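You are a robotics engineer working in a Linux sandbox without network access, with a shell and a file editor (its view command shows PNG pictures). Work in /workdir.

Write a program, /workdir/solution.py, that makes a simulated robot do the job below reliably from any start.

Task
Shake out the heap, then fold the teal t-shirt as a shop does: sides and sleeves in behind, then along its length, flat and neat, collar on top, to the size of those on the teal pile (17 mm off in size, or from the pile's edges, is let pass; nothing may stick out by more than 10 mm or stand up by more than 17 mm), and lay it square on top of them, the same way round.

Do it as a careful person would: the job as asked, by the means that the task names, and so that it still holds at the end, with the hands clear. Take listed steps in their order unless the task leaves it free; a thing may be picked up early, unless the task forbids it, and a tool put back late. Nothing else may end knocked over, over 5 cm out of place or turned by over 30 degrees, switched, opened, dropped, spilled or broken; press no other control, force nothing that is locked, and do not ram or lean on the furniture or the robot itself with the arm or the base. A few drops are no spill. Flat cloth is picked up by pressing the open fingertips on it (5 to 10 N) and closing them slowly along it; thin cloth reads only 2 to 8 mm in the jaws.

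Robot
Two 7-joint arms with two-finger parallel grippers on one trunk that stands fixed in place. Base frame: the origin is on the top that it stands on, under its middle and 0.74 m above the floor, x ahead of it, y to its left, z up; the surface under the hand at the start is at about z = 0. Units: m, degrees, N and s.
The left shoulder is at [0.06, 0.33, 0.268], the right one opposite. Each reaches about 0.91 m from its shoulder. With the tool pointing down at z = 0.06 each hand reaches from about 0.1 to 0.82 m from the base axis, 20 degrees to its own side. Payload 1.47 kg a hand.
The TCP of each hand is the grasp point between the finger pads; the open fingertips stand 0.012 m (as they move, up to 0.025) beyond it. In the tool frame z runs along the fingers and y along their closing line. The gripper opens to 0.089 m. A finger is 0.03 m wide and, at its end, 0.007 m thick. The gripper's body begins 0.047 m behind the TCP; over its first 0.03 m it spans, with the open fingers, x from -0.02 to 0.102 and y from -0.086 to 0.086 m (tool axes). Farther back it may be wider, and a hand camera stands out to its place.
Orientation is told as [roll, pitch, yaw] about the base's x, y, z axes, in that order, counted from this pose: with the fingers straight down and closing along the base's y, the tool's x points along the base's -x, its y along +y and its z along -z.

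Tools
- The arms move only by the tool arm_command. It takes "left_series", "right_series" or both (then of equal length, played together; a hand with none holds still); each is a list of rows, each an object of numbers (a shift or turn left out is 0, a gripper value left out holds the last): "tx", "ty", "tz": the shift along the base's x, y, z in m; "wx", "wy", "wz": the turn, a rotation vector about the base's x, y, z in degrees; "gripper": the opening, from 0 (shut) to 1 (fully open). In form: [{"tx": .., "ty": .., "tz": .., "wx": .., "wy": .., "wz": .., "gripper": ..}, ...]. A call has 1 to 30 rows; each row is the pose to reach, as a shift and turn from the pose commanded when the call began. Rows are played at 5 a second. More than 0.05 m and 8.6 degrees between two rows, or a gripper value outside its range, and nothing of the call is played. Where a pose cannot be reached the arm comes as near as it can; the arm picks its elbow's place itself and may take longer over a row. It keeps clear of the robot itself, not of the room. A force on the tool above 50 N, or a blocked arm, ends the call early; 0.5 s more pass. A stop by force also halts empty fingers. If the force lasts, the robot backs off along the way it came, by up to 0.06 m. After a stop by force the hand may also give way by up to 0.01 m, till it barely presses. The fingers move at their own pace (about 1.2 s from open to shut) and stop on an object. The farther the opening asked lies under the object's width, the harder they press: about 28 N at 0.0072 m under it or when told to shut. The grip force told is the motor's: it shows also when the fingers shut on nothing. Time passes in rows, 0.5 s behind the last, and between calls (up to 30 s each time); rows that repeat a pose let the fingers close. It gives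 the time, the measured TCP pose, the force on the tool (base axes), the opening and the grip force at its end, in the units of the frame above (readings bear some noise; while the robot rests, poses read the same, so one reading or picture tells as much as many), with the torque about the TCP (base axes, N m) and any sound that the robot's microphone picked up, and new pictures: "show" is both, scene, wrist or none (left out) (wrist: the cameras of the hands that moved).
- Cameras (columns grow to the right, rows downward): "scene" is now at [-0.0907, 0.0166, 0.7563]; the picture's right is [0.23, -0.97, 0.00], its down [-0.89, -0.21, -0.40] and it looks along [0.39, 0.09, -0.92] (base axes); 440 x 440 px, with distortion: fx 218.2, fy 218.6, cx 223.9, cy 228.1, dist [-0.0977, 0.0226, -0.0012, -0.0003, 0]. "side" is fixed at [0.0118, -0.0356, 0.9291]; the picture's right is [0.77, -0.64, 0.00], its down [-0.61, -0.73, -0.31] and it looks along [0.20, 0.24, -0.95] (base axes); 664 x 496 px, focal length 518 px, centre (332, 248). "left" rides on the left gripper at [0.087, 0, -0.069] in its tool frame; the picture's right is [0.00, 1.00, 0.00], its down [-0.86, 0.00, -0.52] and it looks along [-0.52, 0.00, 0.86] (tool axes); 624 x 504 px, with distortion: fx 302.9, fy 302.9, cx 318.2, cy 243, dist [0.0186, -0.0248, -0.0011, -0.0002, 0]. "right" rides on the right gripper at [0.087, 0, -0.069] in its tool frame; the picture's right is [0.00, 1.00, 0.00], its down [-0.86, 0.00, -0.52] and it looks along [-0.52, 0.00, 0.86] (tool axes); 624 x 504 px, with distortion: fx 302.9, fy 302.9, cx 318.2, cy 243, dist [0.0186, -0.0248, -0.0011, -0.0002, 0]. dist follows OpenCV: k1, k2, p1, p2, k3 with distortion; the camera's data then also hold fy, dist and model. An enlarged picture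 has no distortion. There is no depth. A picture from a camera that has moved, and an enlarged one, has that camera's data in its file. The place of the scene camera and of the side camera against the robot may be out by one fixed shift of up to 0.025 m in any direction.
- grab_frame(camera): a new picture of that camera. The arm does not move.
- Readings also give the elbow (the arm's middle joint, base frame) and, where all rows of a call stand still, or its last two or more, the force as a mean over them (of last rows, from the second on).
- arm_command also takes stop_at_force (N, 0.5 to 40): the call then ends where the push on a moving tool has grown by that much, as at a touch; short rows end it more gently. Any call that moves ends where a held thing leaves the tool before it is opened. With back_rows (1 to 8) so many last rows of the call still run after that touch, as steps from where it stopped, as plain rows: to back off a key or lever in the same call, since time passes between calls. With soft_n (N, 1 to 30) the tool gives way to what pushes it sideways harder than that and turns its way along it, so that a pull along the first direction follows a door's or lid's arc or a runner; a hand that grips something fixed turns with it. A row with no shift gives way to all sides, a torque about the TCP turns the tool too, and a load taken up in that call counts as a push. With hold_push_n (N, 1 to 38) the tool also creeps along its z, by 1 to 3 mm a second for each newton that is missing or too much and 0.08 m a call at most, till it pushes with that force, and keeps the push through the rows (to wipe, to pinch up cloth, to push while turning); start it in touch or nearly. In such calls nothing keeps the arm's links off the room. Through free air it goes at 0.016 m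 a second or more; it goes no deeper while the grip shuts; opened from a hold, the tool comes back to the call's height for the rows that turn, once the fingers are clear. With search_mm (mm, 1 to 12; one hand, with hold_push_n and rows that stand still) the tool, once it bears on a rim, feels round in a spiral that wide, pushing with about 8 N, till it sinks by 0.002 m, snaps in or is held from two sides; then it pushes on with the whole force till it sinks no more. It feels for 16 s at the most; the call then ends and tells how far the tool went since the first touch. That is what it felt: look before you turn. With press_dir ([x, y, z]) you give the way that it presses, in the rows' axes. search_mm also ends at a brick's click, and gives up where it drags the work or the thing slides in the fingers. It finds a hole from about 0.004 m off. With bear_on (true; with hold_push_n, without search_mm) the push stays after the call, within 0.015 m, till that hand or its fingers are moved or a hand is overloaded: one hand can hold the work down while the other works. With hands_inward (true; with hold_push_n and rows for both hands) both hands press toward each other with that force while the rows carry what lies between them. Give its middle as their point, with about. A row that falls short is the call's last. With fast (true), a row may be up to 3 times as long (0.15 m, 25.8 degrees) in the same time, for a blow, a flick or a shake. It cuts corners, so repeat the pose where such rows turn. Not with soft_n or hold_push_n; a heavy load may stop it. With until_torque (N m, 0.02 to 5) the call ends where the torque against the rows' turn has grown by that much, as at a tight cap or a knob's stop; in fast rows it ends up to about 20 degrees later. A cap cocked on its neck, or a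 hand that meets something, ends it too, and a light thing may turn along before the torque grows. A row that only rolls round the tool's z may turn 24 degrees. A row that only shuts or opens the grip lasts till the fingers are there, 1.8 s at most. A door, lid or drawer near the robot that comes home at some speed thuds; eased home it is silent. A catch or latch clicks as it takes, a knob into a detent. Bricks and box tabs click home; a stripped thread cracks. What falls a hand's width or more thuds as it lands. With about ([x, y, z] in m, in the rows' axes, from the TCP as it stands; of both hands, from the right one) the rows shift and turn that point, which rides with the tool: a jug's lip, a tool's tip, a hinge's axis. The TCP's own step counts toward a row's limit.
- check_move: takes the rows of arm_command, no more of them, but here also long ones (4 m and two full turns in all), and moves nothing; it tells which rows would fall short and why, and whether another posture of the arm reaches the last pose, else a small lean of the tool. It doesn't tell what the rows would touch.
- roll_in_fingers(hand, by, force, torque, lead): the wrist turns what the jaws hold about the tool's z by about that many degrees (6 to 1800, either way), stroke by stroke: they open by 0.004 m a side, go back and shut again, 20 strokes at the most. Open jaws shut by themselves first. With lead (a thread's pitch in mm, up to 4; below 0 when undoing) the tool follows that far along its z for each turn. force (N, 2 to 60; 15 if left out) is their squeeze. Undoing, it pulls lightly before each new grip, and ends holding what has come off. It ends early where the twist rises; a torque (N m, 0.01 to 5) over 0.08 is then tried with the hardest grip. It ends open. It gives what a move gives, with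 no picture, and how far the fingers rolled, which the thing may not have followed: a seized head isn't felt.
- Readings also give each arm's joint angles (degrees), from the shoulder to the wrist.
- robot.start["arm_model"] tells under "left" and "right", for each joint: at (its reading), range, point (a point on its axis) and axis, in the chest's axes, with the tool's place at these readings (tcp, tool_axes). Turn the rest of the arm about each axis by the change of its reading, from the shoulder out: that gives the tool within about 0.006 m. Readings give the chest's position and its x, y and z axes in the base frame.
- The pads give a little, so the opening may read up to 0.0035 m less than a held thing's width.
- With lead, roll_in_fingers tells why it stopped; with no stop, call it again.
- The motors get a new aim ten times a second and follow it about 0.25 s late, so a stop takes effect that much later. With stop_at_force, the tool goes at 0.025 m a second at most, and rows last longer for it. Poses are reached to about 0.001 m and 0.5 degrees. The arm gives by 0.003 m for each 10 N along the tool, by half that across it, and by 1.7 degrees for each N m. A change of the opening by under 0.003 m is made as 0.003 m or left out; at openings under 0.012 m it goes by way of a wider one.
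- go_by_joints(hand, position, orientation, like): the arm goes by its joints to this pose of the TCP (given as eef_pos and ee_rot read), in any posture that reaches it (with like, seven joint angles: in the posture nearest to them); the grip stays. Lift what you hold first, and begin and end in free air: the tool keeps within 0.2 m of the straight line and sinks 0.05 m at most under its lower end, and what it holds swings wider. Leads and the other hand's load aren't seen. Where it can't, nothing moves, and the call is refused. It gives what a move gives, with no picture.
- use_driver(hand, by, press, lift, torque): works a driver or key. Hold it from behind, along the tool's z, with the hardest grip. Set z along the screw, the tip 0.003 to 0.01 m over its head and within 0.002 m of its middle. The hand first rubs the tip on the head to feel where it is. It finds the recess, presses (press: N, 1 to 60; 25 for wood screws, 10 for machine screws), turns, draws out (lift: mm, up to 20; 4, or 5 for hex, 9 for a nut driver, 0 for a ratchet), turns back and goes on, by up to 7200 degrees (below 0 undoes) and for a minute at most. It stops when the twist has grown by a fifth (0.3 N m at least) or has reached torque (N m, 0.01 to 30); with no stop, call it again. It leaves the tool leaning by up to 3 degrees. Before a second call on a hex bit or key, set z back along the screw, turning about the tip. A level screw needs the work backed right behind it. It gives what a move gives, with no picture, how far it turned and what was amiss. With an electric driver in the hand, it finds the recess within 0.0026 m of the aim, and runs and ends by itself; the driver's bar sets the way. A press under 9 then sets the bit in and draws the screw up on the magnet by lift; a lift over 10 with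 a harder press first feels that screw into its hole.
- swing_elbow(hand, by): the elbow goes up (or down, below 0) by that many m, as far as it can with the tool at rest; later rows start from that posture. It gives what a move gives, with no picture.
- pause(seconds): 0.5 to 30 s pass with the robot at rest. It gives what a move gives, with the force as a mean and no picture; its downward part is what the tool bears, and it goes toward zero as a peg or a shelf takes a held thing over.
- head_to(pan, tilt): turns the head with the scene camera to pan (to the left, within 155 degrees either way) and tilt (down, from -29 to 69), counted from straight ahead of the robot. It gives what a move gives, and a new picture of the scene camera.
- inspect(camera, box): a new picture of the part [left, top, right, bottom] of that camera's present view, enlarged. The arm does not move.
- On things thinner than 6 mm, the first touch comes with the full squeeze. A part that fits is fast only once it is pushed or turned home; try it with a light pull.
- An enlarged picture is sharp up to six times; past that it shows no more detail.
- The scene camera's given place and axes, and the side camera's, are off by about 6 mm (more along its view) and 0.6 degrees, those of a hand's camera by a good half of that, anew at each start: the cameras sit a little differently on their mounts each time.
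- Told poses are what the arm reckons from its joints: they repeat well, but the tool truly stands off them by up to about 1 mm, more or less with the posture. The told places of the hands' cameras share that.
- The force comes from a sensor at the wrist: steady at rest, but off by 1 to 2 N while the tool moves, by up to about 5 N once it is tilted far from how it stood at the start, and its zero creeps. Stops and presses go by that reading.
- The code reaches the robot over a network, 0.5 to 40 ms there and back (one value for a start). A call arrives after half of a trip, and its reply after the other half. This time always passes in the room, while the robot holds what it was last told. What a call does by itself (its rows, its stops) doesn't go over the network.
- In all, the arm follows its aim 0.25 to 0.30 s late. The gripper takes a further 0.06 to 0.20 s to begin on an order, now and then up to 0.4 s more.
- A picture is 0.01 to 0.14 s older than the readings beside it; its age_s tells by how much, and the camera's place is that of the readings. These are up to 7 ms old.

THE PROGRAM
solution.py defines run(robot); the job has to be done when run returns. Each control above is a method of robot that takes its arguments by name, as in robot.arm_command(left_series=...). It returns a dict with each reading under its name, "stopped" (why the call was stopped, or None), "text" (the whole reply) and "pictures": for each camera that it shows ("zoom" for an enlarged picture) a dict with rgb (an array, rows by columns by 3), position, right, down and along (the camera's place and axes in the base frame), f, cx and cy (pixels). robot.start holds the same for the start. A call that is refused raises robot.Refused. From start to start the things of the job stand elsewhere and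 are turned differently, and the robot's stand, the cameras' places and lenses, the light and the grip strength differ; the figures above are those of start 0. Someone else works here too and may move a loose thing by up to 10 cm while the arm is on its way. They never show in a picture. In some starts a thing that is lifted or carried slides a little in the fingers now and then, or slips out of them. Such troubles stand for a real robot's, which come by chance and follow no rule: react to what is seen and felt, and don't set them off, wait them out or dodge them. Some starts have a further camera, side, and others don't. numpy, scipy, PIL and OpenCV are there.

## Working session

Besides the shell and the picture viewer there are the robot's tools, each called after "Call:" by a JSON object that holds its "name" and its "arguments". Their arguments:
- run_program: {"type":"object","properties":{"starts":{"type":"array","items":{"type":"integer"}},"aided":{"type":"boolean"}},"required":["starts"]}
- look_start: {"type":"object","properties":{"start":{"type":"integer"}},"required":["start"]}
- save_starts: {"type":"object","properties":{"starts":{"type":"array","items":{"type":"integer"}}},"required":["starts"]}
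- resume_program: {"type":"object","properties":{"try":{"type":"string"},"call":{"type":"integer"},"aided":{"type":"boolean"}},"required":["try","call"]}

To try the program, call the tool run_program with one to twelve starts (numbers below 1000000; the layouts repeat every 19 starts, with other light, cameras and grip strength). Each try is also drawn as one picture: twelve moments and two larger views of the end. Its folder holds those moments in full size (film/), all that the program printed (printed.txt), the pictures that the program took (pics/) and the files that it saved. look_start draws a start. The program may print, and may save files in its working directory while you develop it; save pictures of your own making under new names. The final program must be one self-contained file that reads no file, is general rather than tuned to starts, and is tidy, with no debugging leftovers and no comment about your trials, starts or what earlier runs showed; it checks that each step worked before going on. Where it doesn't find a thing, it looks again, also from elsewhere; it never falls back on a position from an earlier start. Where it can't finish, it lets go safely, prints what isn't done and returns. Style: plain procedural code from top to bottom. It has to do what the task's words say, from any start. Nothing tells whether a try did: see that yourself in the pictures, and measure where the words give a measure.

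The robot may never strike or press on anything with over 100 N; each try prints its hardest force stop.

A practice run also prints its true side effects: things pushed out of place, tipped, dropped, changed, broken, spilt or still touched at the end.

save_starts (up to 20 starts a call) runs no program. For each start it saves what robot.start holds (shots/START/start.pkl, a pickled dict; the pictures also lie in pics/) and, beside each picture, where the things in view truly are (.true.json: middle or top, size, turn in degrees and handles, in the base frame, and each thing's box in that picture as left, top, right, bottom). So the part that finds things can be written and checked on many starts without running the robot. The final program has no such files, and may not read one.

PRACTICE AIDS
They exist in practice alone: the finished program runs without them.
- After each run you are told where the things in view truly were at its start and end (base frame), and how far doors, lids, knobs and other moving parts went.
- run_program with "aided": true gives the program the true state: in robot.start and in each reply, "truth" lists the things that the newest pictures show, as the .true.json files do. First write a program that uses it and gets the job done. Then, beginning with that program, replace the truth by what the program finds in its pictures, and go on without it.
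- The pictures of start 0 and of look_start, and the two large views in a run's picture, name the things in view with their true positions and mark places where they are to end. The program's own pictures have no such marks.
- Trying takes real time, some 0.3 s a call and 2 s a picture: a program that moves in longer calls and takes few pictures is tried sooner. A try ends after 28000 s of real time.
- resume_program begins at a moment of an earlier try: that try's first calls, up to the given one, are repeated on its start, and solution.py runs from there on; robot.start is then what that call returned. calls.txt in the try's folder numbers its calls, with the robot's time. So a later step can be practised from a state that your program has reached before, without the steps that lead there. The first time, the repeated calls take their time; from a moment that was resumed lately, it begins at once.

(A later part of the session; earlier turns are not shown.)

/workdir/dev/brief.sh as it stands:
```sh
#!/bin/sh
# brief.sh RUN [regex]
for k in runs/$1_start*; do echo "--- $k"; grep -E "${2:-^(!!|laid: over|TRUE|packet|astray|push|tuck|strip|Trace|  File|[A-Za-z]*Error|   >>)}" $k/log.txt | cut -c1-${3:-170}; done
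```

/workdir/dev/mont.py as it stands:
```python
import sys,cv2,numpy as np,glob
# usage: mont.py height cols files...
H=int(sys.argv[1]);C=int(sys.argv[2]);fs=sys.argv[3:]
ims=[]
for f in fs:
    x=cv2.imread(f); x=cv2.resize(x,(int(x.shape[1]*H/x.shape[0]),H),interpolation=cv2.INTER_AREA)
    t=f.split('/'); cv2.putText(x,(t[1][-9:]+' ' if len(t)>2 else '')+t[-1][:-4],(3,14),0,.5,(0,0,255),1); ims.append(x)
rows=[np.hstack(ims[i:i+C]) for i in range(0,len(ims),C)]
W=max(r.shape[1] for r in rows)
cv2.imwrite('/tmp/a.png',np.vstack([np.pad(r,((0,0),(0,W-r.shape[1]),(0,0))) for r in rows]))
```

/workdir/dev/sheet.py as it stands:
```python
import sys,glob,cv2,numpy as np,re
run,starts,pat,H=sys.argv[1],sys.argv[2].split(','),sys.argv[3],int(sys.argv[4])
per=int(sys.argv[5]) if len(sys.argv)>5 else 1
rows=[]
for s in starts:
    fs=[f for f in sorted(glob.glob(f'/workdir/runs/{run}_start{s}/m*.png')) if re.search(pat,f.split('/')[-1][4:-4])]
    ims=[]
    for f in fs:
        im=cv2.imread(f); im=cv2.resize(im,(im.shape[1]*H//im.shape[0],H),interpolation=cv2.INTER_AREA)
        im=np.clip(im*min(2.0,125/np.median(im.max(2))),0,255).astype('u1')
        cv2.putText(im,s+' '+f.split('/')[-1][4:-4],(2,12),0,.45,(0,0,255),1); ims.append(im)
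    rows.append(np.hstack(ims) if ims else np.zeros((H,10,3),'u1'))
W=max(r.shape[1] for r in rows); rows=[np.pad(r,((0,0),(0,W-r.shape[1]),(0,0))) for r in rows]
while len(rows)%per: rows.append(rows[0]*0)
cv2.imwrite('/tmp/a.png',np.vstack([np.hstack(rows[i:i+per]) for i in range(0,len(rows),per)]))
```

Call:
{"name": "run_program", "arguments": {"starts": [107,109,111,114,116,117,119,120,121,123,124,125], "aided": true}}

```text
start 107: the program ran to its end; ended at 347 s after 160 calls; force stops 0; side effects: none; picture: runs/043_start107/film.png
truly, at the start (base frame, m): teal t-shirt middle [0.169, 0.057, 0.032], its own corners (two of the hem, then the upper outer ends) [[0.165, 0.136, 0.001], [0.174, 0.064, 0.001], [0.071, 0.008, 0.001], [0.246, 0.112, 0.001]], the middle of its top edge [0.147, -0.027, 0.005], 20% lying open; folded teal t-shirt middle [0.135, 0.53, 0.031], turned -90.0 degrees
truly, at the end (base frame, m): teal t-shirt middle [0.137, 0.54, 0.054], its own corners (two of the hem, then the upper outer ends) [[0.207, 0.613, 0.047], [0.209, 0.497, 0.046], [0.167, 0.489, 0.055], [0.181, 0.518, 0.047]], the middle of its top edge [0.261, 0.562, 0.033], 30% lying open; folded teal t-shirt middle [0.143, 0.539, 0.031], turned -81.0 degrees; folded teal t-shirt middle [0.152, 0.548, 0.01], turned -84.0 degrees; duster middle [0.281, 0.764, 0.018], its own corners [[0.375, 0.816, 0.005], [0.372, 0.729, 0.01], [0.19, 0.757, 0.001], [0.243, 0.85, 0.001]], 25% lying open

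start 109: the program ran to its end; ended at 381 s after 175 calls; force stops 0; side effects: none; picture: runs/043_start109/film.png
truly, at the start (base frame, m): teal t-shirt middle [0.151, 0.063, 0.032], its own corners (two of the hem, then the upper outer ends) [[0.155, -0.016, 0.001], [0.146, 0.056, 0.001], [0.249, 0.112, 0.001], [0.074, 0.008, 0.001]], the middle of its top edge [0.173, 0.147, 0.005], 20% lying open; folded teal t-shirt middle [0.134, 0.55, 0.031], turned -94.0 degrees; folded teal t-shirt middle [0.144, 0.549, 0.01], turned -97.0 degrees; duster middle [0.281, 0.764, 0.018], its own corners [[0.375, 0.816, 0.005], [0.372, 0.729, 0.01], [0.19, 0.757, 0.001], [0.243, 0.85, 0.001]], 25% lying open
truly, at the end (base frame, m): teal t-shirt middle [0.127, 0.553, 0.054], its own corners (two of the hem, then the upper outer ends) [[0.182, 0.617, 0.045], [0.189, 0.517, 0.043], [0.166, 0.523, 0.057], [0.143, 0.604, 0.052]], the middle of its top edge [0.259, 0.571, 0.038], 30% lying open; folded teal t-shirt middle [0.14, 0.55, 0.031], turned -82.0 degrees; folded teal t-shirt middle [0.15, 0.558, 0.01], turned -84.0 degrees; duster middle [0.281, 0.764, 0.018], its own corners [[0.375, 0.816, 0.005], [0.372, 0.729, 0.01], [0.19, 0.757, 0.001], [0.243, 0.85, 0.001]], 25% lying open

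start 111: the program ran to its end; ended at 348 s after 155 calls; force stops 0; side effects: none; picture: runs/043_start111/film.png
truly, at the start (base frame, m): teal t-shirt middle [0.151, 0.063, 0.032], its own corners (two of the hem, then the upper outer ends) [[0.155, -0.016, 0.001], [0.146, 0.056, 0.001], [0.249, 0.112, 0.001], [0.074, 0.008, 0.001]], the middle of its top edge [0.173, 0.147, 0.005], 20% lying open; folded teal t-shirt middle [0.104, 0.534, 0.031], turned -59.0 degrees; folded teal t-shirt middle [0.11, 0.539, 0.01], turned -62.0 degrees
truly, at the end (base frame, m): teal t-shirt middle [0.098, 0.555, 0.055], its own corners (two of the hem, then the upper outer ends) [[0.131, 0.626, 0.043], [0.183, 0.518, 0.045], [0.132, 0.523, 0.053], [0.099, 0.593, 0.053]], the middle of its top edge [0.21, 0.61, 0.036], 29% lying open; folded teal t-shirt middle [0.104, 0.558, 0.031], turned -65.0 degrees; duster middle [0.281, 0.764, 0.018], its own corners [[0.375, 0.816, 0.005], [0.372, 0.729, 0.01], [0.19, 0.757, 0.001], [0.243, 0.85, 0.001]], 25% lying open; folded teal t-shirt middle [0.11, 0.561, 0.01], turned -67.0 degrees

start 114: the program ran to its end; ended at 398 s after 193 calls; force stops 0; side effects: none; picture: runs/043_start114/film.png
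truly, at the start (base frame, m): teal t-shirt middle [0.169, 0.057, 0.032], its own corners (two of the hem, then the upper outer ends) [[0.165, 0.136, 0.001], [0.174, 0.064, 0.001], [0.071, 0.008, 0.001], [0.246, 0.112, 0.001]], the middle of its top edge [0.147, -0.027, 0.005], 20% lying open
truly, at the end (base frame, m): teal t-shirt middle [0.112, 0.531, 0.054], its own corners (two of the hem, then the upper outer ends) [[0.179, 0.559, 0.047], [0.154, 0.511, 0.045], [0.106, 0.484, 0.054], [0.175, 0.539, 0.043]], the middle of its top edge [0.232, 0.465, 0.041], 30% lying open; folded teal t-shirt middle [0.124, 0.524, 0.031], turned -101.0 degrees; folded teal t-shirt middle [0.13, 0.518, 0.01], turned -101.0 degrees; duster middle [0.281, 0.764, 0.018], its own corners [[0.374, 0.816, 0.005], [0.371, 0.729, 0.01], [0.189, 0.758, 0.001], [0.242, 0.85, 0.001]], 25% lying open

start 116: the program ran to its end; ended at 298 s after 139 calls; force stops 0; side effects: none; picture: runs/043_start116/film.png
truly, at the start (base frame, m): teal t-shirt middle [0.476, 0.292, 0.032], its own corners (two of the hem, then the upper outer ends) [[0.424, 0.232, 0.001], [0.468, 0.29, 0.001], [0.581, 0.257, 0.001], [0.383, 0.307, 0.001]], the middle of its top edge [0.551, 0.335, 0.005], 20% lying open; folded teal t-shirt middle [0.222, -0.096, 0.031], turned 59.0 degrees; folded teal t-shirt middle [0.206, -0.097, 0.01], turned 57.0 degrees
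truly, at the end (base frame, m): teal t-shirt middle [0.235, -0.1, 0.053], its own corners (two of the hem, then the upper outer ends) [[0.123, -0.112, 0.046], [0.185, -0.034, 0.047], [0.213, -0.117, 0.055], [0.229, -0.098, 0.047]], the middle of its top edge [0.129, -0.038, 0.043], 29% lying open; folded teal t-shirt middle [0.222, -0.096, 0.031], turned 59.0 degrees; folded teal t-shirt middle [0.206, -0.097, 0.01], turned 57.0 degrees
fold_length: an arm was stopped
fold_length: an arm was stopped

start 117: the program ran to its end; ended at 353 s after 161 calls; force stops 0; side effects: none; picture: runs/043_start117/film.png
truly, at the start (base frame, m): teal t-shirt middle [0.151, 0.063, 0.032], its own corners (two of the hem, then the upper outer ends) [[0.155, -0.016, 0.001], [0.146, 0.056, 0.001], [0.249, 0.112, 0.001], [0.074, 0.008, 0.001]], the middle of its top edge [0.173, 0.147, 0.005], 20% lying open
truly, at the end (base frame, m): teal t-shirt middle [0.088, 0.509, 0.055], its own corners (two of the hem, then the upper outer ends) [[0.16, 0.541, 0.044], [0.159, 0.462, 0.043], [0.112, 0.466, 0.058], [0.122, 0.572, 0.059]], the middle of its top edge [0.214, 0.502, 0.043], 28% lying open; folded teal t-shirt middle [0.102, 0.504, 0.031], turned -93.0 degrees; duster middle [0.281, 0.764, 0.018], its own corners [[0.374, 0.816, 0.005], [0.371, 0.729, 0.01], [0.189, 0.758, 0.001], [0.242, 0.85, 0.001]], 25% lying open; folded teal t-shirt middle [0.102, 0.498, 0.01], turned -93.0 degrees

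start 119: the program ran to its end; ended at 363 s after 162 calls; force stops 0; side effects: none; picture: runs/043_start119/film.png
truly, at the start (base frame, m): teal t-shirt middle [0.169, 0.057, 0.032], its own corners (two of the hem, then the upper outer ends) [[0.165, 0.136, 0.001], [0.174, 0.064, 0.001], [0.071, 0.008, 0.001], [0.246, 0.112, 0.001]], the middle of its top edge [0.147, -0.027, 0.005], 20% lying open
truly, at the end (base frame, m): teal t-shirt middle [0.05, 0.505, 0.054], its own corners (two of the hem, then the upper outer ends) [[0.097, 0.552, 0.048], [0.114, 0.48, 0.046], [0.094, 0.464, 0.053], [0.07, 0.529, 0.051]], the middle of its top edge [0.186, 0.509, 0.039], 30% lying open; duster middle [0.281, 0.764, 0.018], its own corners [[0.375, 0.816, 0.005], [0.372, 0.729, 0.01], [0.19, 0.757, 0.001], [0.243, 0.85, 0.001]], 25% lying open; folded teal t-shirt middle [0.064, 0.518, 0.031], turned -80.0 degrees; folded teal t-shirt middle [0.07, 0.514, 0.01], turned -84.0 degrees

start 120: the program ran to its end; ended at 346 s after 167 calls; force stops 0; side effects: none; picture: runs/043_start120/film.png
truly, at the start (base frame, m): teal t-shirt middle [0.169, 0.057, 0.032], its own corners (two of the hem, then the upper outer ends) [[0.165, 0.136, 0.001], [0.174, 0.064, 0.001], [0.071, 0.008, 0.001], [0.246, 0.112, 0.001]], the middle of its top edge [0.147, -0.027, 0.005], 20% lying open
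truly, at the end (base frame, m): teal t-shirt middle [0.086, 0.532, 0.055], its own corners (two of the hem, then the upper outer ends) [[0.183, 0.586, 0.051], [0.173, 0.481, 0.046], [0.103, 0.479, 0.056], [0.093, 0.577, 0.051]], the middle of its top edge [0.198, 0.529, 0.043], 29% lying open; folded teal t-shirt middle [0.098, 0.534, 0.031], turned -92.0 degrees; duster middle [0.281, 0.764, 0.018], its own corners [[0.375, 0.816, 0.005], [0.372, 0.729, 0.01], [0.19, 0.757, 0.001], [0.243, 0.85, 0.001]], 25% lying open; folded teal t-shirt middle [0.103, 0.536, 0.01], turned -93.0 degrees

start 121: the program ran to its end; ended at 316 s after 155 calls; force stops 0; side effects: none; picture: runs/043_start121/film.png
truly, at the start (base frame, m): teal t-shirt middle [0.485, 0.274, 0.032], its own corners (two of the hem, then the upper outer ends) [[0.538, 0.333, 0.001], [0.493, 0.276, 0.001], [0.381, 0.309, 0.001], [0.578, 0.259, 0.001]], the middle of its top edge [0.41, 0.231, 0.005], 20% lying open; folded teal t-shirt middle [0.219, -0.092, 0.031], turned 65.0 degrees; folded teal t-shirt middle [0.206, -0.093, 0.01], turned 62.0 degrees
truly, at the end (base frame, m): teal t-shirt middle [0.234, -0.095, 0.054], its own corners (two of the hem, then the upper outer ends) [[0.151, -0.105, 0.047], [0.209, -0.001, 0.043], [0.21, -0.057, 0.054], [0.219, -0.102, 0.055]], the middle of its top edge [0.125, -0.032, 0.043], 30% lying open; folded teal t-shirt middle [0.219, -0.092, 0.031], turned 65.0 degrees; folded teal t-shirt middle [0.206, -0.093, 0.01], turned 62.0 degrees
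check_open: the shirt does not lie open

start 123: the program ran to its end; ended at 316 s after 143 calls; force stops 0; side effects: none; picture: runs/043_start123/film.png
truly, at the start (base frame, m): teal t-shirt middle [0.169, 0.057, 0.032], its own corners (two of the hem, then the upper outer ends) [[0.165, 0.136, 0.001], [0.174, 0.064, 0.001], [0.071, 0.008, 0.001], [0.246, 0.112, 0.001]], the middle of its top edge [0.147, -0.027, 0.005], 20% lying open; folded teal t-shirt middle [0.147, 0.538, 0.031], turned -71.0 degrees; folded teal t-shirt middle [0.156, 0.549, 0.01], turned -74.0 degrees
truly, at the end (base frame, m): teal t-shirt middle [0.136, 0.544, 0.055], its own corners (two of the hem, then the upper outer ends) [[0.189, 0.607, 0.045], [0.211, 0.53, 0.043], [0.17, 0.522, 0.056], [0.144, 0.571, 0.055]], the middle of its top edge [0.257, 0.584, 0.041], 29% lying open; folded teal t-shirt middle [0.145, 0.549, 0.031], turned -69.0 degrees; folded teal t-shirt middle [0.151, 0.554, 0.01], turned -71.0 degrees; duster middle [0.281, 0.764, 0.018], its own corners [[0.375, 0.816, 0.005], [0.372, 0.729, 0.01], [0.19, 0.757, 0.001], [0.243, 0.85, 0.001]], 25% lying open

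start 124: the program ran to its end; ended at 391 s after 184 calls; force stops 0; side effects: none; picture: runs/043_start124/film.png
truly, at the start (base frame, m): teal t-shirt middle [0.151, 0.063, 0.032], its own corners (two of the hem, then the upper outer ends) [[0.155, -0.016, 0.001], [0.146, 0.056, 0.001], [0.249, 0.112, 0.001], [0.074, 0.008, 0.001]], the middle of its top edge [0.173, 0.147, 0.005], 20% lying open; folded teal t-shirt middle [0.14, 0.526, 0.031], turned -96.0 degrees; folded teal t-shirt middle [0.149, 0.524, 0.01], turned -98.0 degrees; duster middle [0.281, 0.764, 0.018], its own corners [[0.375, 0.816, 0.005], [0.372, 0.729, 0.01], [0.19, 0.757, 0.001], [0.243, 0.85, 0.001]], 25% lying open
truly, at the end (base frame, m): teal t-shirt middle [0.136, 0.517, 0.054], its own corners (two of the hem, then the upper outer ends) [[0.225, 0.575, 0.047], [0.186, 0.453, 0.045], [0.146, 0.489, 0.053], [0.163, 0.563, 0.056]], the middle of its top edge [0.26, 0.493, 0.033], 30% lying open; folded teal t-shirt middle [0.141, 0.509, 0.031], turned -101.0 degrees; folded teal t-shirt middle [0.148, 0.507, 0.01], turned -104.0 degrees; duster middle [0.281, 0.764, 0.018], its own corners [[0.375, 0.816, 0.005], [0.372, 0.729, 0.01], [0.19, 0.757, 0.001], [0.243, 0.85, 0.001]], 25% lying open

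start 125: the program ran to its end; ended at 329 s after 142 calls; force stops 0; side effects: none; picture: runs/043_start125/film.png
truly, at the start (base frame, m): teal t-shirt middle [0.169, 0.057, 0.032], its own corners (two of the hem, then the upper outer ends) [[0.165, 0.136, 0.001], [0.174, 0.064, 0.001], [0.071, 0.008, 0.001], [0.246, 0.112, 0.001]], the middle of its top edge [0.147, -0.027, 0.005], 20% lying open; folded teal t-shirt middle [0.098, 0.528, 0.031], turned -117.0 degrees; folded teal t-shirt middle [0.107, 0.532, 0.01], turned -120.0 degrees
truly, at the end (base frame, m): teal t-shirt middle [0.094, 0.543, 0.054], its own corners (two of the hem, then the upper outer ends) [[0.191, 0.53, 0.043], [0.11, 0.468, 0.046], [0.099, 0.485, 0.051], [0.133, 0.507, 0.047]], the middle of its top edge [0.204, 0.48, 0.04], 30% lying open; folded teal t-shirt middle [0.102, 0.537, 0.031], turned -126.0 degrees; duster middle [0.281, 0.764, 0.018], its own corners [[0.375, 0.816, 0.005], [0.372, 0.729, 0.01], [0.19, 0.757, 0.001], [0.243, 0.85, 0.001]], 25% lying open; folded teal t-shirt middle [0.106, 0.541, 0.01], turned -129.0 degrees
```

```bash
cd /workdir && sh dev/brief.sh 043 '!!|^push|astray|TRUE final|^laid:|^short|^packet|Error|^tuck|>>' 200
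```

```text
--- runs/043_start107
astray 0.0 [0. 0.] 0
packet 0.223 0.186 fill 0.913 -177.9
push left room 0.025 risk 0.0262  [0.486 0.234] -58 fingers [-0.097  0.056] [-25.  11.] 175.5
   >> 200.7 stopped in row 8 (left hand): the force on the tool changed by as much as was asked; the commanded pose now lies on the row's line, as far along as the tool got [([0.0519, 0.3511, 0.5649],
push left room 0.058 risk 0.0216  [0.461 0.334] -13 fingers [ 0.097 -0.056] [155.  18.] 226.4
laid: over [-0.002  0.011  0.005  0.006] top 0.05 280.2
tuck left 0.011 [0.524, 0.399, 0.048, -6.794, 0.0, 0.0]
laid: over [-0.002  0.001  0.005  0.006] top 0.049 289.2
laid: over [-0.002  0.006  0.005  0.007] top 0.042 317.1
short [ 0.003 -0.005 -0.003 -0.002]
astray 0.383 [ 0.321 -0.208] -8
push left room 0.01 risk 0.0086  [0.146 0.544] 6 fingers [ 0.084 -0.061] [135.  18.] 317.1
astray 0.022 [0.012 0.01 ] 11
TRUE final mid [-6.  2.] [[-107, 86], [-103, -88], [121, -83], [100, 101]] top 0.075 pile seen off [6. 4.] 2.8
--- runs/043_start109
astray 0.0 [0. 0.] 0
packet 0.221 0.179 fill 0.925 -179.4
push left room 0.028 risk 0.0236  [0.458 0.277] -29 fingers [-0.084  0.064] [-45.  11.] 219.3
laid: over [0.    0.005 0.003 0.006] top 0.045 296.6
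laid: over [0.001 0.005 0.002 0.009] top 0.066 323.8
laid: over [0.002 0.004 0.    0.006] top 0.04 350.6
short [ 0.002 -0.     0.003 -0.002]
astray 0.423 [ 0.324 -0.27 ] -20
push left room 0.007 risk 0.0078  [0.143 0.552] 6 fingers [ 0.083 -0.06 ] [135.  14.] 350.6
astray 0.022 [0.007 0.002] 14
TRUE final mid [-12.   5.] [[-111, 88], [-110, -83], [118, -76], [99, 100]] top 0.073 pile seen off [1. 3.] 1.9
--- runs/043_start111
astray 0.0 [0. 0.] 0
packet 0.221 0.173 fill 0.929 -178.6
push left room 0.021 risk 0.0271  [0.481 0.287] -29 fingers [-0.075  0.076] [-65.  17.] 211.2
laid: over [-0.003  0.003  0.006 -0.001] top 0.044 292.4
laid: over [-0.003 -0.002  0.005 -0.   ] top 0.037 318.6
short [ 0.007  0.006 -0.001  0.005]
astray 0.45 [ 0.366 -0.244] -61
push left room 0.022 risk 0.0092  [0.106 0.557] 27 fingers [ 0.083 -0.06 ] [135.  13.] 318.6
astray 0.024 [0.001 0.022] -7
TRUE final mid [-7. -0.] [[-103, 85], [-100, -81], [111, -86], [121, 82]] top 0.076 pile seen off [ 4. -0.] 0.4
--- runs/043_start114
astray 0.0 [0. 0.] 0
packet 0.22 0.186 fill 0.906 176.7
push left room 0.009 risk 0.0401  [0.455 0.245] -33 fingers [-0.097  0.054] [-25.  14.] 170.3
   >> 188.7 stopped in row 9 (left hand): the force on the tool changed by as much as was asked; the commanded pose now lies on the row's line, as far along as the tool got [([0.053, 0.3699, 0.563], [
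   >> 195.9 stopped in row 8 (left hand): the force on the tool changed by as much as was asked; the commanded pose now lies on the row's line, as far along as the tool got [([0.044, 0.3369, 0.565], [
   >> 199.3 stopped in row 3 (left hand): the force on the tool changed by as much as was asked; the commanded pose now lies on the row's line, as far along as the tool got [([0.0471, 0.3362, 0.565], 
   >> 201.9 stopped in row 2 (left hand): the force on the tool changed by as much as was asked; the commanded pose now lies on the row's line, as far along as the tool got [([0.05, 0.337, 0.5651], [0
push left room 0.014 risk 0.037  [0.405 0.295] -18 fingers [-0.084  0.063] [-45.  19.] 208.6
laid: over [0.005 0.021 0.001 0.008] top 0.052 263.9
tuck left 0.021 [0.464, 0.353, 0.05, -18.674, 0.0, 0.0]
tuck left 0.007 [0.412, 0.378, 0.05, -18.674, 0.0, 0.0]
laid: over [0.006 0.006 0.001 0.008] top 0.052 280.9
laid: over [0.009 0.009 0.002 0.009] top 0.042 309.6
laid: over [0.009 0.009 0.002 0.008] top 0.033 326.7
short [-0.006 -0.006  0.001 -0.001]
astray 0.366 [ 0.268 -0.25 ] -5
push left room 0.021 risk 0.0125 via [0.427 0.355] -34 fingers [-0.028 -0.091] [90. 20.] 326.7
astray 0.35 [ 0.297 -0.183] -15
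push left room 0.016 risk 0.0024  [0.13  0.545] -14 fingers [ 0.113 -0.028] [-180.   10.] 348.9
astray 0.017 [-0.004 -0.014] 5
TRUE final mid [-13.   5.] [[-112, -89], [125, -75], [96, 98], [-110, 86]] top 0.076 pile seen off [1. 7.] 2.1
--- runs/043_start116
astray 0.0 [0. 0.] 0
   >> 183.5 the left forearm leant on something, up to 27 N / stopped in row 7 (left hand): the arm was blocked (forearm on something outside); the commanded pose is now the measured one [([-0.1279, 0
!! Halt an arm was stopped 
   >> 192.7 the left forearm leant on something, up to 22 N / stopped in row 8 (left hand): the arm was blocked; the commanded pose is now the measured one [([-0.113, 0.375, 0.506], [0.3318, 0.3029, 0
!! Halt an arm was stopped 
packet 0.214 0.185 fill 0.899 -20.3
laid: over [ 0.001 -0.001  0.007 -0.003] top 0.044 262.2
laid: over [ 0.001 -0.002  0.007  0.002] top 0.039 288.4
short [ 0.003  0.006 -0.003  0.002]
astray 0.0 [0. 0.] 0
TRUE final mid [-13.  -3.] [[-109, 81], [-108, -94], [112, -81], [95, 86]] top 0.074 pile seen off [-1. -0.] 1.5
--- runs/043_start117
astray 0.0 [0. 0.] 0
packet 0.219 0.177 fill 0.907 178.1
push left room 0.008 risk 0.0413  [0.464 0.259] -47 fingers [-0.097  0.057] [-25.   5.] 202.6
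   >> 222.5 stopped in row 10 (left hand): the force on the tool changed by as much as was asked; the commanded pose now lies on the row's line, as far along as the tool got [([0.047, 0.3371, 0.5651],
   >> 225.9 stopped in row 3 (left hand): the force on the tool changed by as much as was asked; the commanded pose now lies on the row's line, as far along as the tool got [([0.05, 0.3321, 0.566], [0
   >> 232.2 stopped in row 7 (left hand): the force on the tool changed by as much as was asked; the commanded pose now lies on the row's line, as far along as the tool got [([0.0598, 0.329, 0.566], [
   >> 236.3 stopped in row 4 (left hand): the force on the tool changed by as much as was asked; the commanded pose now lies on the row's line, as far along as the tool got [([0.0662, 0.333, 0.566], [
push left room 0.021 risk 0.0293  [0.464 0.259] -47 fingers [-0.084  0.066] [-45.   9.] 243.3
laid: over [-0.002 -0.    -0.001  0.   ] top 0.049 295.2
laid: over [-0.001 -0.001 -0.     0.002] top 0.037 321.9
short [0.006 0.006 0.005 0.003]
astray 0.454 [ 0.379 -0.245] -35
push left room 0.005 risk 0.0103  [0.099 0.519] -9 fingers [ 0.114 -0.028] [-180.   10.] 321.9
astray 0.016 [ 0.016 -0.001] 2
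TRUE final mid [-14.   4.] [[-110, -80], [104, -80], [114, 75], [-113, 86]] top 0.074 pile seen off [2. 3.] 1.3
--- runs/043_start119
astray 0.0 [0. 0.] 0
packet 0.224 0.184 fill 0.919 -179.1
push left room 0.01 risk 0.04 via [0.35  0.426] -45 fingers [-0.115  0.028] [-0. 10.] 185.2
push left room 0.017 risk 0.0269  [0.475 0.266] -44 fingers [-0.115  0.028] [-0. 11.] 223.7
   >> 237.7 stopped in row 17 (left hand): the force on the tool changed by as much as was asked; the commanded pose now lies on the row's line, as far along as the tool got [([0.1017, 0.3451, 0.5618]
   >> 240.7 stopped in row 4 (left hand): the force on the tool changed by as much as was asked; the commanded pose now lies on the row's line, as far along as the tool got [([0.1099, 0.343, 0.561], [
   >> 243.6 stopped in row 3 (left hand): the force on the tool changed by as much as was asked; the commanded pose now lies on the row's line, as far along as the tool got [([0.1181, 0.341, 0.56], [0
laid: over [-0.001 -0.006  0.012  0.004] top 0.043 285.1
tuck left 0.012 [0.468, 0.176, 0.05, -41.091, 0.0, 0.0]
tuck left 0.007 [0.42, 0.212, 0.05, -41.091, 0.0, 0.0]
laid: over [-0.001 -0.006  0.005  0.004] top 0.046 305.1
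laid: over [ 0.002 -0.007  0.006  0.005] top 0.035 334.9
short [ 0.003  0.011 -0.001  0.001]
astray 0.493 [ 0.426 -0.24 ] -41
push left room 0.004 risk 0.0104  [0.06  0.526] 0 fingers [ 0.115 -0.028] [-180.    9.] 334.9
astray 0.02 [ 0.014 -0.001] 10
TRUE final mid [-16. -10.] [[-115, 79], [-115, -83], [107, -104], [111, 69]] top 0.073 pile seen off [-0. -3.] 0.2
--- runs/043_start120
astray 0.0 [0. 0.] 0
packet 0.208 0.193 fill 0.907 -177.4
push left room 0.03 risk 0.0219  [0.473 0.281] -42 fingers [-0.095  0.055] [-25.   8.] 187.2
   >> 205.5 stopped in row 8 (left hand): the force on the tool changed by as much as was asked; the commanded pose now lies on the row's line, as far along as the tool got [([0.0559, 0.3851, 0.5599],
   >> 211.4 stopped in row 8 (left hand): the force on the tool changed by as much as was asked; the commanded pose now lies on the row's line, as far along as the tool got [([0.0411, 0.366, 0.563], [
   >> 217.7 stopped in row 8 (left hand): the force on the tool changed by as much as was asked; the commanded pose now lies on the row's line, as far along as the tool got [([0.0559, 0.364, 0.564], [
   >> 221.3 stopped in row 4 (left hand): the force on the tool changed by as much as was asked; the commanded pose now lies on the row's line, as far along as the tool got [([0.07, 0.3641, 0.564], [0
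push left room 0.02 risk 0.0188  [0.473 0.281] -42 fingers [-0.095  0.055] [-25.  19.] 226.9
   >> 236.9 stopped in row 8 (left hand): the force on the tool changed by as much as was asked; the commanded pose now lies on the row's line, as far along as the tool got [([0.0661, 0.362, 0.5641], 
   >> 239.2 stopped in row 2 (left hand): the force on the tool changed by as much as was asked; the commanded pose now lies on the row's line, as far along as the tool got [([0.0719, 0.362, 0.564], [
   >> 241.9 stopped in row 3 (left hand): the force on the tool changed by as much as was asked; the commanded pose now lies on the row's line, as far along as the tool got [([0.0821, 0.3612, 0.5631],
   >> 244.6 stopped in row 2 (left hand): the force on the tool changed by as much as was asked; the commanded pose now lies on the row's line, as far along as the tool got [([0.0899, 0.3601, 0.563], 
push left room 0.029 risk 0.0185  [0.473 0.281] -42 fingers [-0.095  0.055] [-25.  18.] 250.2
   >> 259.9 stopped in row 8 (left hand): the force on the tool changed by as much as was asked; the commanded pose now lies on the row's line, as far along as the tool got [([0.094, 0.3589, 0.562], [
   >> 263.5 stopped in row 5 (left hand): the force on the tool changed by as much as was asked; the commanded pose now lies on the row's line, as far along as the tool got [([0.1149, 0.3541, 0.56], [
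laid: over [-0.002  0.009  0.008 -0.003] top 0.037 306.4
short [ 0.006 -0.004 -0.003  0.008]
astray 0.465 [ 0.382 -0.263] -22
push left room 0.062 risk 0.0124 via [0.45  0.324] -45 fingers [ 0.083 -0.06 ] [135.  13.] 306.4
astray 0.416 [ 0.344 -0.228] -31
push left room 0.016 risk 0.0033  [0.098 0.556] -7 fingers [ 0.114 -0.028] [-180.    9.] 322.9
astray 0.028 [-0.002 -0.025] 7
TRUE final mid [-12.  -2.] [[-111, 81], [-104, -92], [98, -89], [77, 103]] top 0.074 pile seen off [-2. -3.] 2.2
--- runs/043_start121
astray 0.0 [0. 0.] 0
!! Spoilt the shirt does not lie open 
astray 0.0 [0. 0.] 0
packet 0.222 0.188 fill 0.893 -0.0
laid: over [0.003 0.005 0.006 0.   ] top 0.047 283.7
laid: over [0.004 0.003 0.005 0.001] top 0.039 307.3
short [-0.     0.001 -0.001  0.004]
astray 0.0 [0. 0.] 0
TRUE final mid [-15.  -4.] [[-105, 91], [-115, -91], [112, -84], [101, 84]] top 0.077 pile seen off [-2.  0.] 0.2
--- runs/043_start123
astray 0.0 [0. 0.] 0
packet 0.218 0.181 fill 0.933 179.8
push left room 0.024 risk 0.0207  [0.448 0.315] -15 fingers [-0.076  0.076] [-65.  19.] 183.1
laid: over [ 0.002 -0.     0.006 -0.   ] top 0.043 259.8
laid: over [ 0.003 -0.002  0.007 -0.001] top 0.035 285.6
short [ 0.     0.005 -0.004  0.005]
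astray 0.368 [ 0.288 -0.222] -38
push left room 0.029 risk 0.0052  [0.148 0.55 ] 20 fingers [ 0.082 -0.06 ] [135.  19.] 285.6
astray 0.007 [-0.     0.007] 1
TRUE final mid [-10.  -1.] [[-107, 86], [-112, -78], [112, -87], [100, 90]] top 0.075 pile seen off [ 1. -3.] -0.8
--- runs/043_start124
astray 0.0 [0. 0.] 0
packet 0.223 0.178 fill 0.93 -179.5
push left room 0.018 risk 0.0266  [0.467 0.254] -44 fingers [-0.096  0.055] [-25.  13.] 215.1
   >> 236.5 stopped in row 8 (left hand): the force on the tool changed by as much as was asked; the commanded pose now lies on the row's line, as far along as the tool got [([0.049, 0.3501, 0.5649], 
   >> 240.1 stopped in row 3 (left hand): the force on the tool changed by as much as was asked; the commanded pose now lies on the row's line, as far along as the tool got [([0.0531, 0.3451, 0.5651],
   >> 244.8 stopped in row 5 (left hand): the force on the tool changed by as much as was asked; the commanded pose now lies on the row's line, as far along as the tool got [([0.059, 0.3411, 0.5649], 
   >> 253.2 stopped in row 9 (left hand): the force on the tool changed by as much as was asked; the commanded pose now lies on the row's line, as far along as the tool got [([0.098, 0.351, 0.5628], [
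push left room 0.015 risk 0.0236  [0.492 0.229] -59 fingers [-0.096  0.055] [-25.  17.] 260.2
   >> 271.1 stopped in row 8 (left hand): the force on the tool changed by as much as was asked; the commanded pose now lies on the row's line, as far along as the tool got [([0.097, 0.3539, 0.5629], 
laid: over [-0.002  0.01   0.003  0.007] top 0.043 317.8
tuck left 0.01 [0.594, 0.279, 0.05, -38.757, 11.697, -9.39]
laid: over [-0.003  0.003  0.003  0.008] top 0.042 328.0
laid: over [-0.002  0.005  0.002  0.008] top 0.036 349.5
short [ 0.007 -0.     0.003 -0.003]
astray 0.469 [ 0.368 -0.287] -34
push left room 0.062 risk 0.0125 via [0.48  0.302] -54 fingers [ 0.083 -0.06 ] [135.  15.] 349.5
astray 0.417 [ 0.342 -0.228] -46
push left room 0.044 risk 0.0025  [0.142 0.529] -5 fingers [0.115 0.   ] [-180.   14.] 366.1
astray 0.02 [ 0.006 -0.017] -6
TRUE final mid [-6.  7.] [[-102, -85], [120, -73], [105, 105], [-108, 87]] top 0.073 pile seen off [6. 4.] 0.5
--- runs/043_start125
astray 0.0 [0. 0.] 0
packet 0.219 0.188 fill 0.895 -176.6
push left room 0.008 risk 0.0275  [0.473 0.233] -57 fingers [-0.114  0.028] [-0.  9.] 187.4
laid: over [0.003 0.003 0.007 0.002] top 0.042 260.1
laid: over [0.005 0.004 0.007 0.004] top 0.035 293.0
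short [-0.     0.001 -0.003  0.001]
astray 0.477 [ 0.375 -0.293] -25
push left room 0.011 risk 0.0026  [0.098 0.533] -26 fingers [0.114 0.028] [-180.   12.] 293.0
astray 0.01 [0.005 0.005] -4
TRUE final mid [-10.   0.] [[-119, -80], [114, -77], [104, 102], [-111, 78]] top 0.075 pile seen off [0. 1.] 5.3
```

```bash
cd /workdir && python3 dev/mont.py 250 3 $(for s in 107 109 111 114 116 117 119 120 121 123 124 125; do ls runs/043_start$s/m*_rpiled.png | tail -1; done)
```

```text
(no output)
```

View /tmp/a.png

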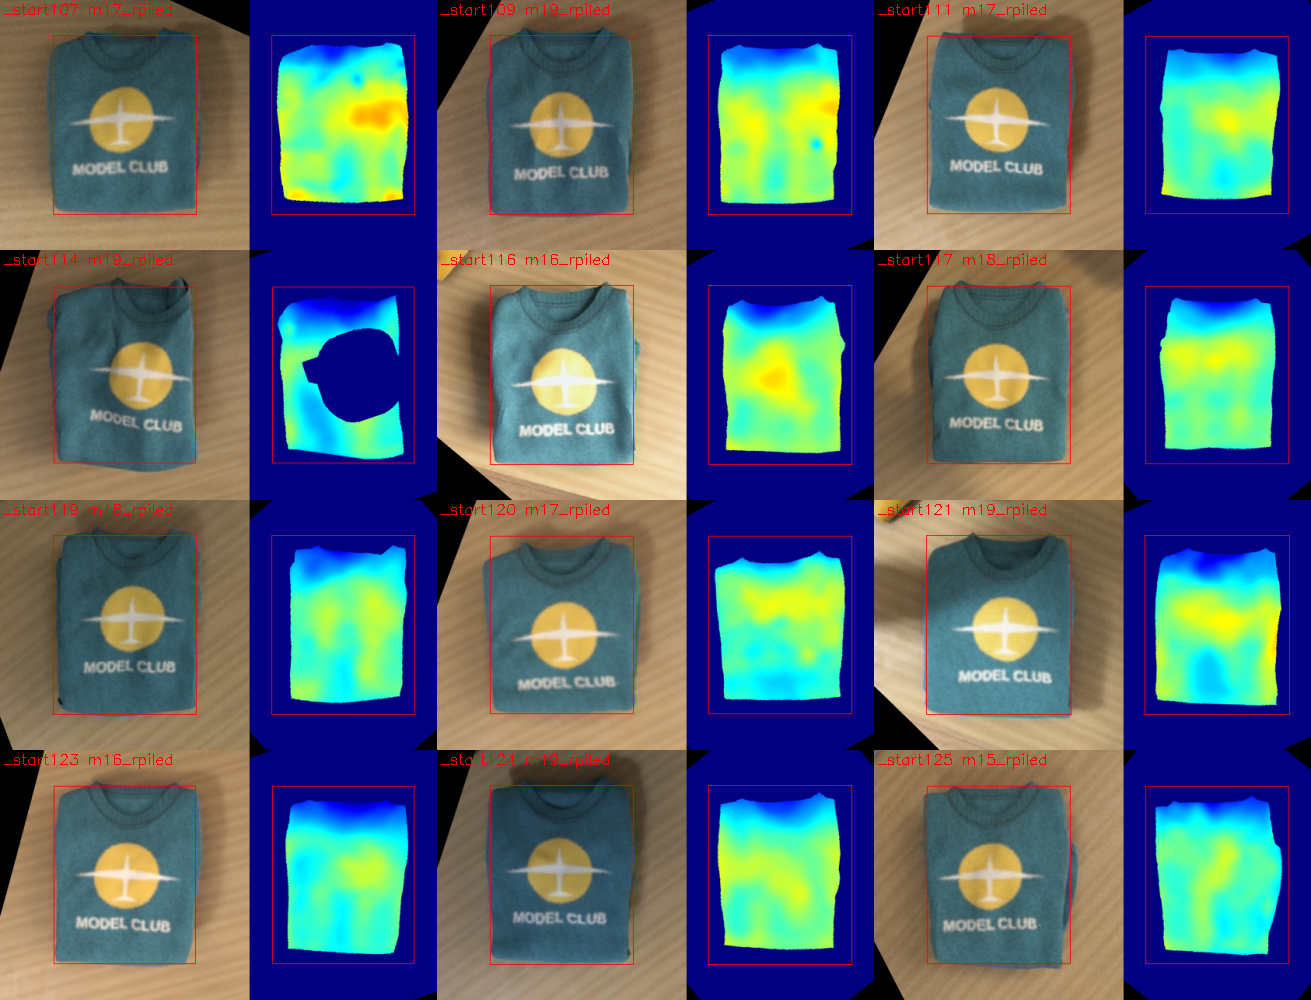

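```bash
cd /workdir && python3 dev/sheet.py 043 114,125,116 'open|side|strip|packet' 200 1; grep -A22 '== fold_length' runs/043_start116/log.txt | cut -c1-330 | grep -v truth | head -50; grep 'edge\|work place' runs/043_start116/log.txt
```

```text
== fold_length 181.0
strip widths [0.173 0.175 0.174 0.166 0.169 0.17 ] middles [-0.001  0.004  0.004  0.003 -0.    -0.003] length 0.424 all 0.183 3.0
turn over: room 0.014 {'left': ([0.235, 0.351, 0.001, 71.688, -6.871, -39.86], [0.576, 0.238, 0.018, 71.688, -6.284, -18.987]), 'right': ([0.187, 0.219, 0.001, 83.688, 6.796, 8.054], [0.536, 0.103, 0.018, 83.688, 1.099, 9.939])}
   >> 183.5 the left forearm leant on something, up to 27 N / stopped in row 7 (left hand): the arm was blocked (forearm on something outside); the commanded pose is now the measured one [([-0.1279, 0.3669, 0.4959], [0.3174, 0.2716, 0.3014]), ([0.0739, -0.3249, 0.5653], [0.4541, -0.1507, 0.177])]
!! Halt an arm was stopped 
== fold_length 187.2
strip widths [0.172 0.174 0.173 0.167 0.169 0.17 ] middles [-0.     0.004  0.005  0.003  0.    -0.003] length 0.425 all 0.182 3.0
turn over: room 0.015 {'left': ([0.237, 0.35, 0.001, 71.688, -6.871, -39.86], [0.579, 0.237, 0.018, 71.688, -9.426, -28.481]), 'right': ([0.188, 0.219, 0.001, 83.688, 6.796, 8.054], [0.539, 0.102, 0.018, 83.688, 0.0, 0.0])}
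   >> 192.7 the left forearm leant on something, up to 22 N / stopped in row 8 (left hand): the arm was blocked; the commanded pose is now the measured one [([-0.113, 0.375, 0.506], [0.3318, 0.3029, 0.3058]), ([0.0681, -0.328, 0.566], [0.4588, -0.1697, 0.1821])]
!! Halt an arm was stopped 
== fold_length 197.2
strip widths [0.172 0.175 0.174 0.167 0.169 0.17 ] middles [-0.001  0.003  0.004  0.003 -0.001 -0.003] length 0.424 all 0.182 3.0
turn over: room 0.015 {'left': ([0.236, 0.35, 0.001, 71.688, -6.871, -39.86], [0.578, 0.237, 0.018, 71.688, -9.426, -28.481]), 'right': ([0.188, 0.218, 0.001, 83.688, 6.796, 8.054], [0.538, 0.103, 0.018, 83.688, 0.0, 0.0])}
   press {'l': (1.7, 0.001), 'r': (0.9, 0.001)}
   press {'l': (12.3, -0.0019), 'r': (5.9, -0.0024)}
   press {'l': (1.8, 0.001), 'r': (5.9, -0.003)}
   press {'l': (11.5, -0.0019), 'r': (7.6, -0.0036)}
pinched t 212.4 | l [0.24, 0.353, 0.032] F3.7 gap 0.0037 q[-7, -4, -29, 164, 30, 54, 9] | r [0.195, 0.227, 0.03] F7.0 gap 0.0044 q[61, 32, 16, 112, -27, 29, 14]
over t 217.0 | l [0.561, 0.24, 0.046] F0.7 gap 0.0037 q[6, 30, -8, 108, 38, 58, 45] | r [0.523, 0.106, 0.043] F1.6 gap 0.0041 q[31, 45, 15, 83, -13, 52, -32]
== fetch_pile 219.4
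   mount right [1.  0.  3.1] 1.1
packet 0.214 0.185 fill 0.899 -20.3
clutter 48 [-0.12 -0.17] [-0.06 -0.1 ]
pile {'centre': [0.223, -0.096], 'up': [-0.871, 0.492], 'length': 0.23, 'width': 0.183} 150.5
   edge 47 1.07 0.26 0.29
   edge 137 0.44 0.26 0.27
   edge -133 0.35 0.04 0.24
   edge -42 0.39 -0.2 0.81
work place [0.43 0.23] -20 -0.126
```

View /tmp/a.png

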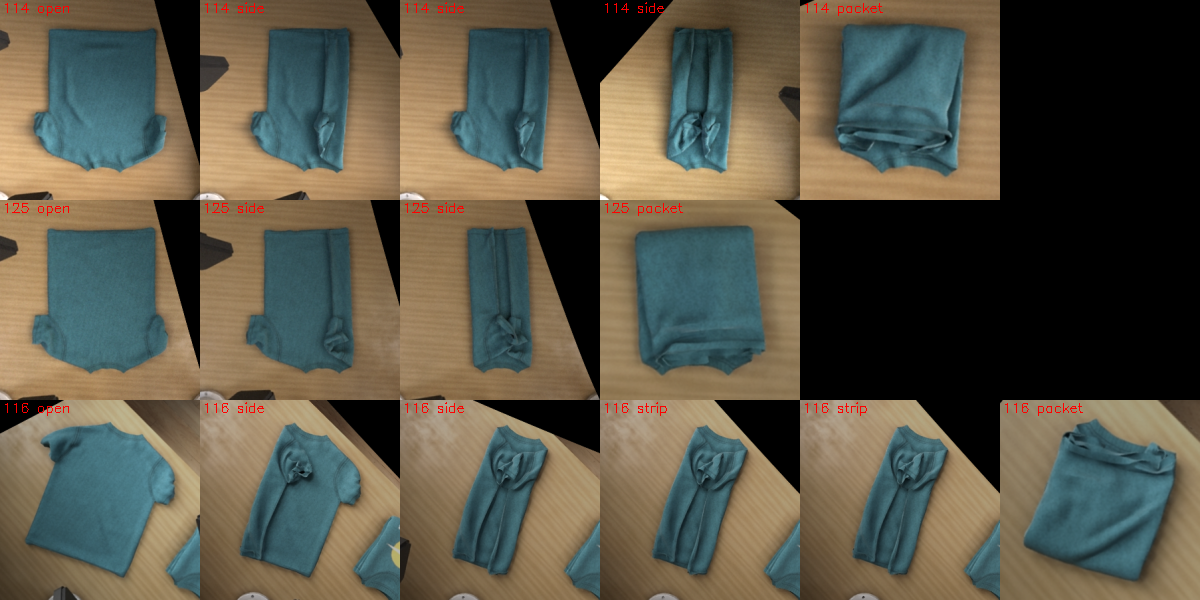

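```bash
cd /workdir && for d in runs/03[6-9]_* runs/04*; do grep -h '   edge' $d/log.txt | head -4 | awk -v d=$d '{s=s" | "$2" "$3} END{print d, s}'; done | cut -c1-100; python3 dev/mont.py 260 3 runs/043_start114/m*_rpiled.png runs/043_start125/m*_rpiled.png
```

```text
runs/036_start38  | 0 0.73 | 90 0.4 | -179 0.08 | -89 0.49
runs/036_start39  | 46 1.06 | 136 0.44 | -134 0.36 | -44 0.39
runs/036_start41  | 0 0.72 | 90 0.92 | 180 0.09 | -90 0.48
runs/036_start42  | 45 1.06 | 135 0.41 | -134 0.34 | -44 0.39
runs/036_start43  | 0 0.73 | 180 0.07 | -90 0.46
runs/036_start45  | 46 1.06 | 136 0.41 | -134 0.34 | -44 0.4
runs/036_start46  | 45 1.07 | 135 0.42 | -135 0.34 | -45 0.4
runs/036_start48  | 0 0.73 | 90 0.94 | 180 0.07 | -90 0.48
runs/036_start51  | 0 0.72 | 90 0.97 | 180 0.1 | -90 0.46
runs/036_start52  | 0 0.71 | 90 0.92 | -179 0.11 | -89 0.46
runs/037_start57  | 0 0.72 | 90 0.97 | 180 0.09 | -90 0.45
runs/037_start60  | 0 0.72 | 90 0.96 | 180 0.09 | -90 0.46
runs/037_start62  | 0 0.71 | 90 0.92 | 180 0.1 | -90 0.48
runs/037_start63  | 0 0.73 | 90 0.42 | -179 0.07 | -89 0.47
runs/037_start64  | 45 1.07 | 135 0.43 | -135 0.35 | -45 0.4
runs/037_start67  | 0 0.72 | 90 0.93 | -179 0.09 | -89 0.47
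runs/037_start68  | 0 0.71 | 180 0.1 | -90 0.46
runs/037_start70  | 0 0.73 | 90 0.43 | 180 0.09 | -90 0.46
runs/037_start72  | 0 0.73 | 90 0.42 | 180 0.08 | -90 0.45
runs/037_start75  | 0 0.73 | -179 0.07 | -89 0.48
runs/038_start77  | 45 1.07 | 135 0.43 | -135 0.36 | -45 0.4
runs/038_start78  | 45 1.07 | 135 0.42 | -135 0.34 | -45 0.4
runs/038_start79  | 0 0.72 | 180 0.11 | -90 0.46
runs/038_start81  | 0 0.7 | 90 0.73 | 180 0.11 | -90 0.46
runs/038_start82  | 0 0.73 | 90 0.41 | 180 0.08 | -90 0.5
runs/038_start85  | 0 0.73 | 90 0.43 | 180 0.06 | -90 0.45
runs/038_start87  | 0 0.73 | -179 0.08 | -89 0.46
runs/038_start92  | 0 0.72 | 90 0.43 | 180 0.09 | -90 0.46
runs/038_start93  | 0 0.71 | 89 0.97 | 179 0.09 | -90 0.46
runs/038_start94  | 0 0.72 | 90 0.51 | 180 0.11 | -90 0.48
runs/042_start100  | 0 0.72 | 90 0.93 | 180 0.09 | -90 0.47
runs/042_start101  | 0 0.7 | 90 0.42 | -179 0.09 | -89 0.47
runs/042_start102  | 45 1.07 | 135 0.42 | -135 0.36 | -45 0.4
runs/042_start103  | 45 1.05 | 135 0.44 | -135 0.34 | -45 0.37
runs/042_start104  | 0 0.72 | 89 0.43 | 179 0.1 | -90 0.46
runs/042_start105  | 0 0.73 | 90 0.96 | -179 0.08 | -89 0.48
runs/042_start106  | 0 0.71 | 89 0.93 | 179 0.09 | -90 0.47
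runs/042_start95  | 0 0.73 | 180 0.09 | -90 0.48
runs/042_start96  | 47 1.05 | 137 0.45 | -132 0.35 | -42 0.41
runs/042_start97  | 45 1.07 | 135 0.42 | -135 0.34 | -45 0.4
runs/042_start98  | 0 0.72 | 90 0.95 | 180 0.08 | -90 0.46
runs/042_start99  | 45 1.07 | 135 0.42 | -135 0.34 | -45 0.4
runs/043_start107  | 0 0.73 | 90 0.92 | -179 0.08 | -89 0.47
runs/043_start109  | 0 0.73 | 90 0.42 | -179 0.07 | -89 0.46
runs/043_start111  | 0 0.72 | 90 0.42 | 180 0.1 | -90 0.48
runs/043_start114  | 0 0.7 | 90 0.96 | -179 0.11 | -89 0.46
runs/043_start116  | 47 1.07 | 137 0.44 | -133 0.35 | -42 0.39
runs/043_start117  | 0 0.72 | 90 0.9 | 180 0.1 | -90 0.51
runs/043_start119  | 0 0.72 | 89 0.93 | 179 0.08 | -90 0.46
runs/043_start120  | 0 0.72 | 90 0.96 | 180 0.11 | -90 0.45
runs/043_start121  | 45 1.07 | 135 0.45 | -135 0.37 | -45 0.37
runs/043_start123  | 0 0.72 | 90 0.42 | 180 0.07 | -90 0.46
runs/043_start124  | 0 0.73 | 90 0.42 | -179 0.07 | -89 0.46
runs/043_start125  | 0 0.72 | 90 0.43 | 180 0.09 | -90 0.45
```

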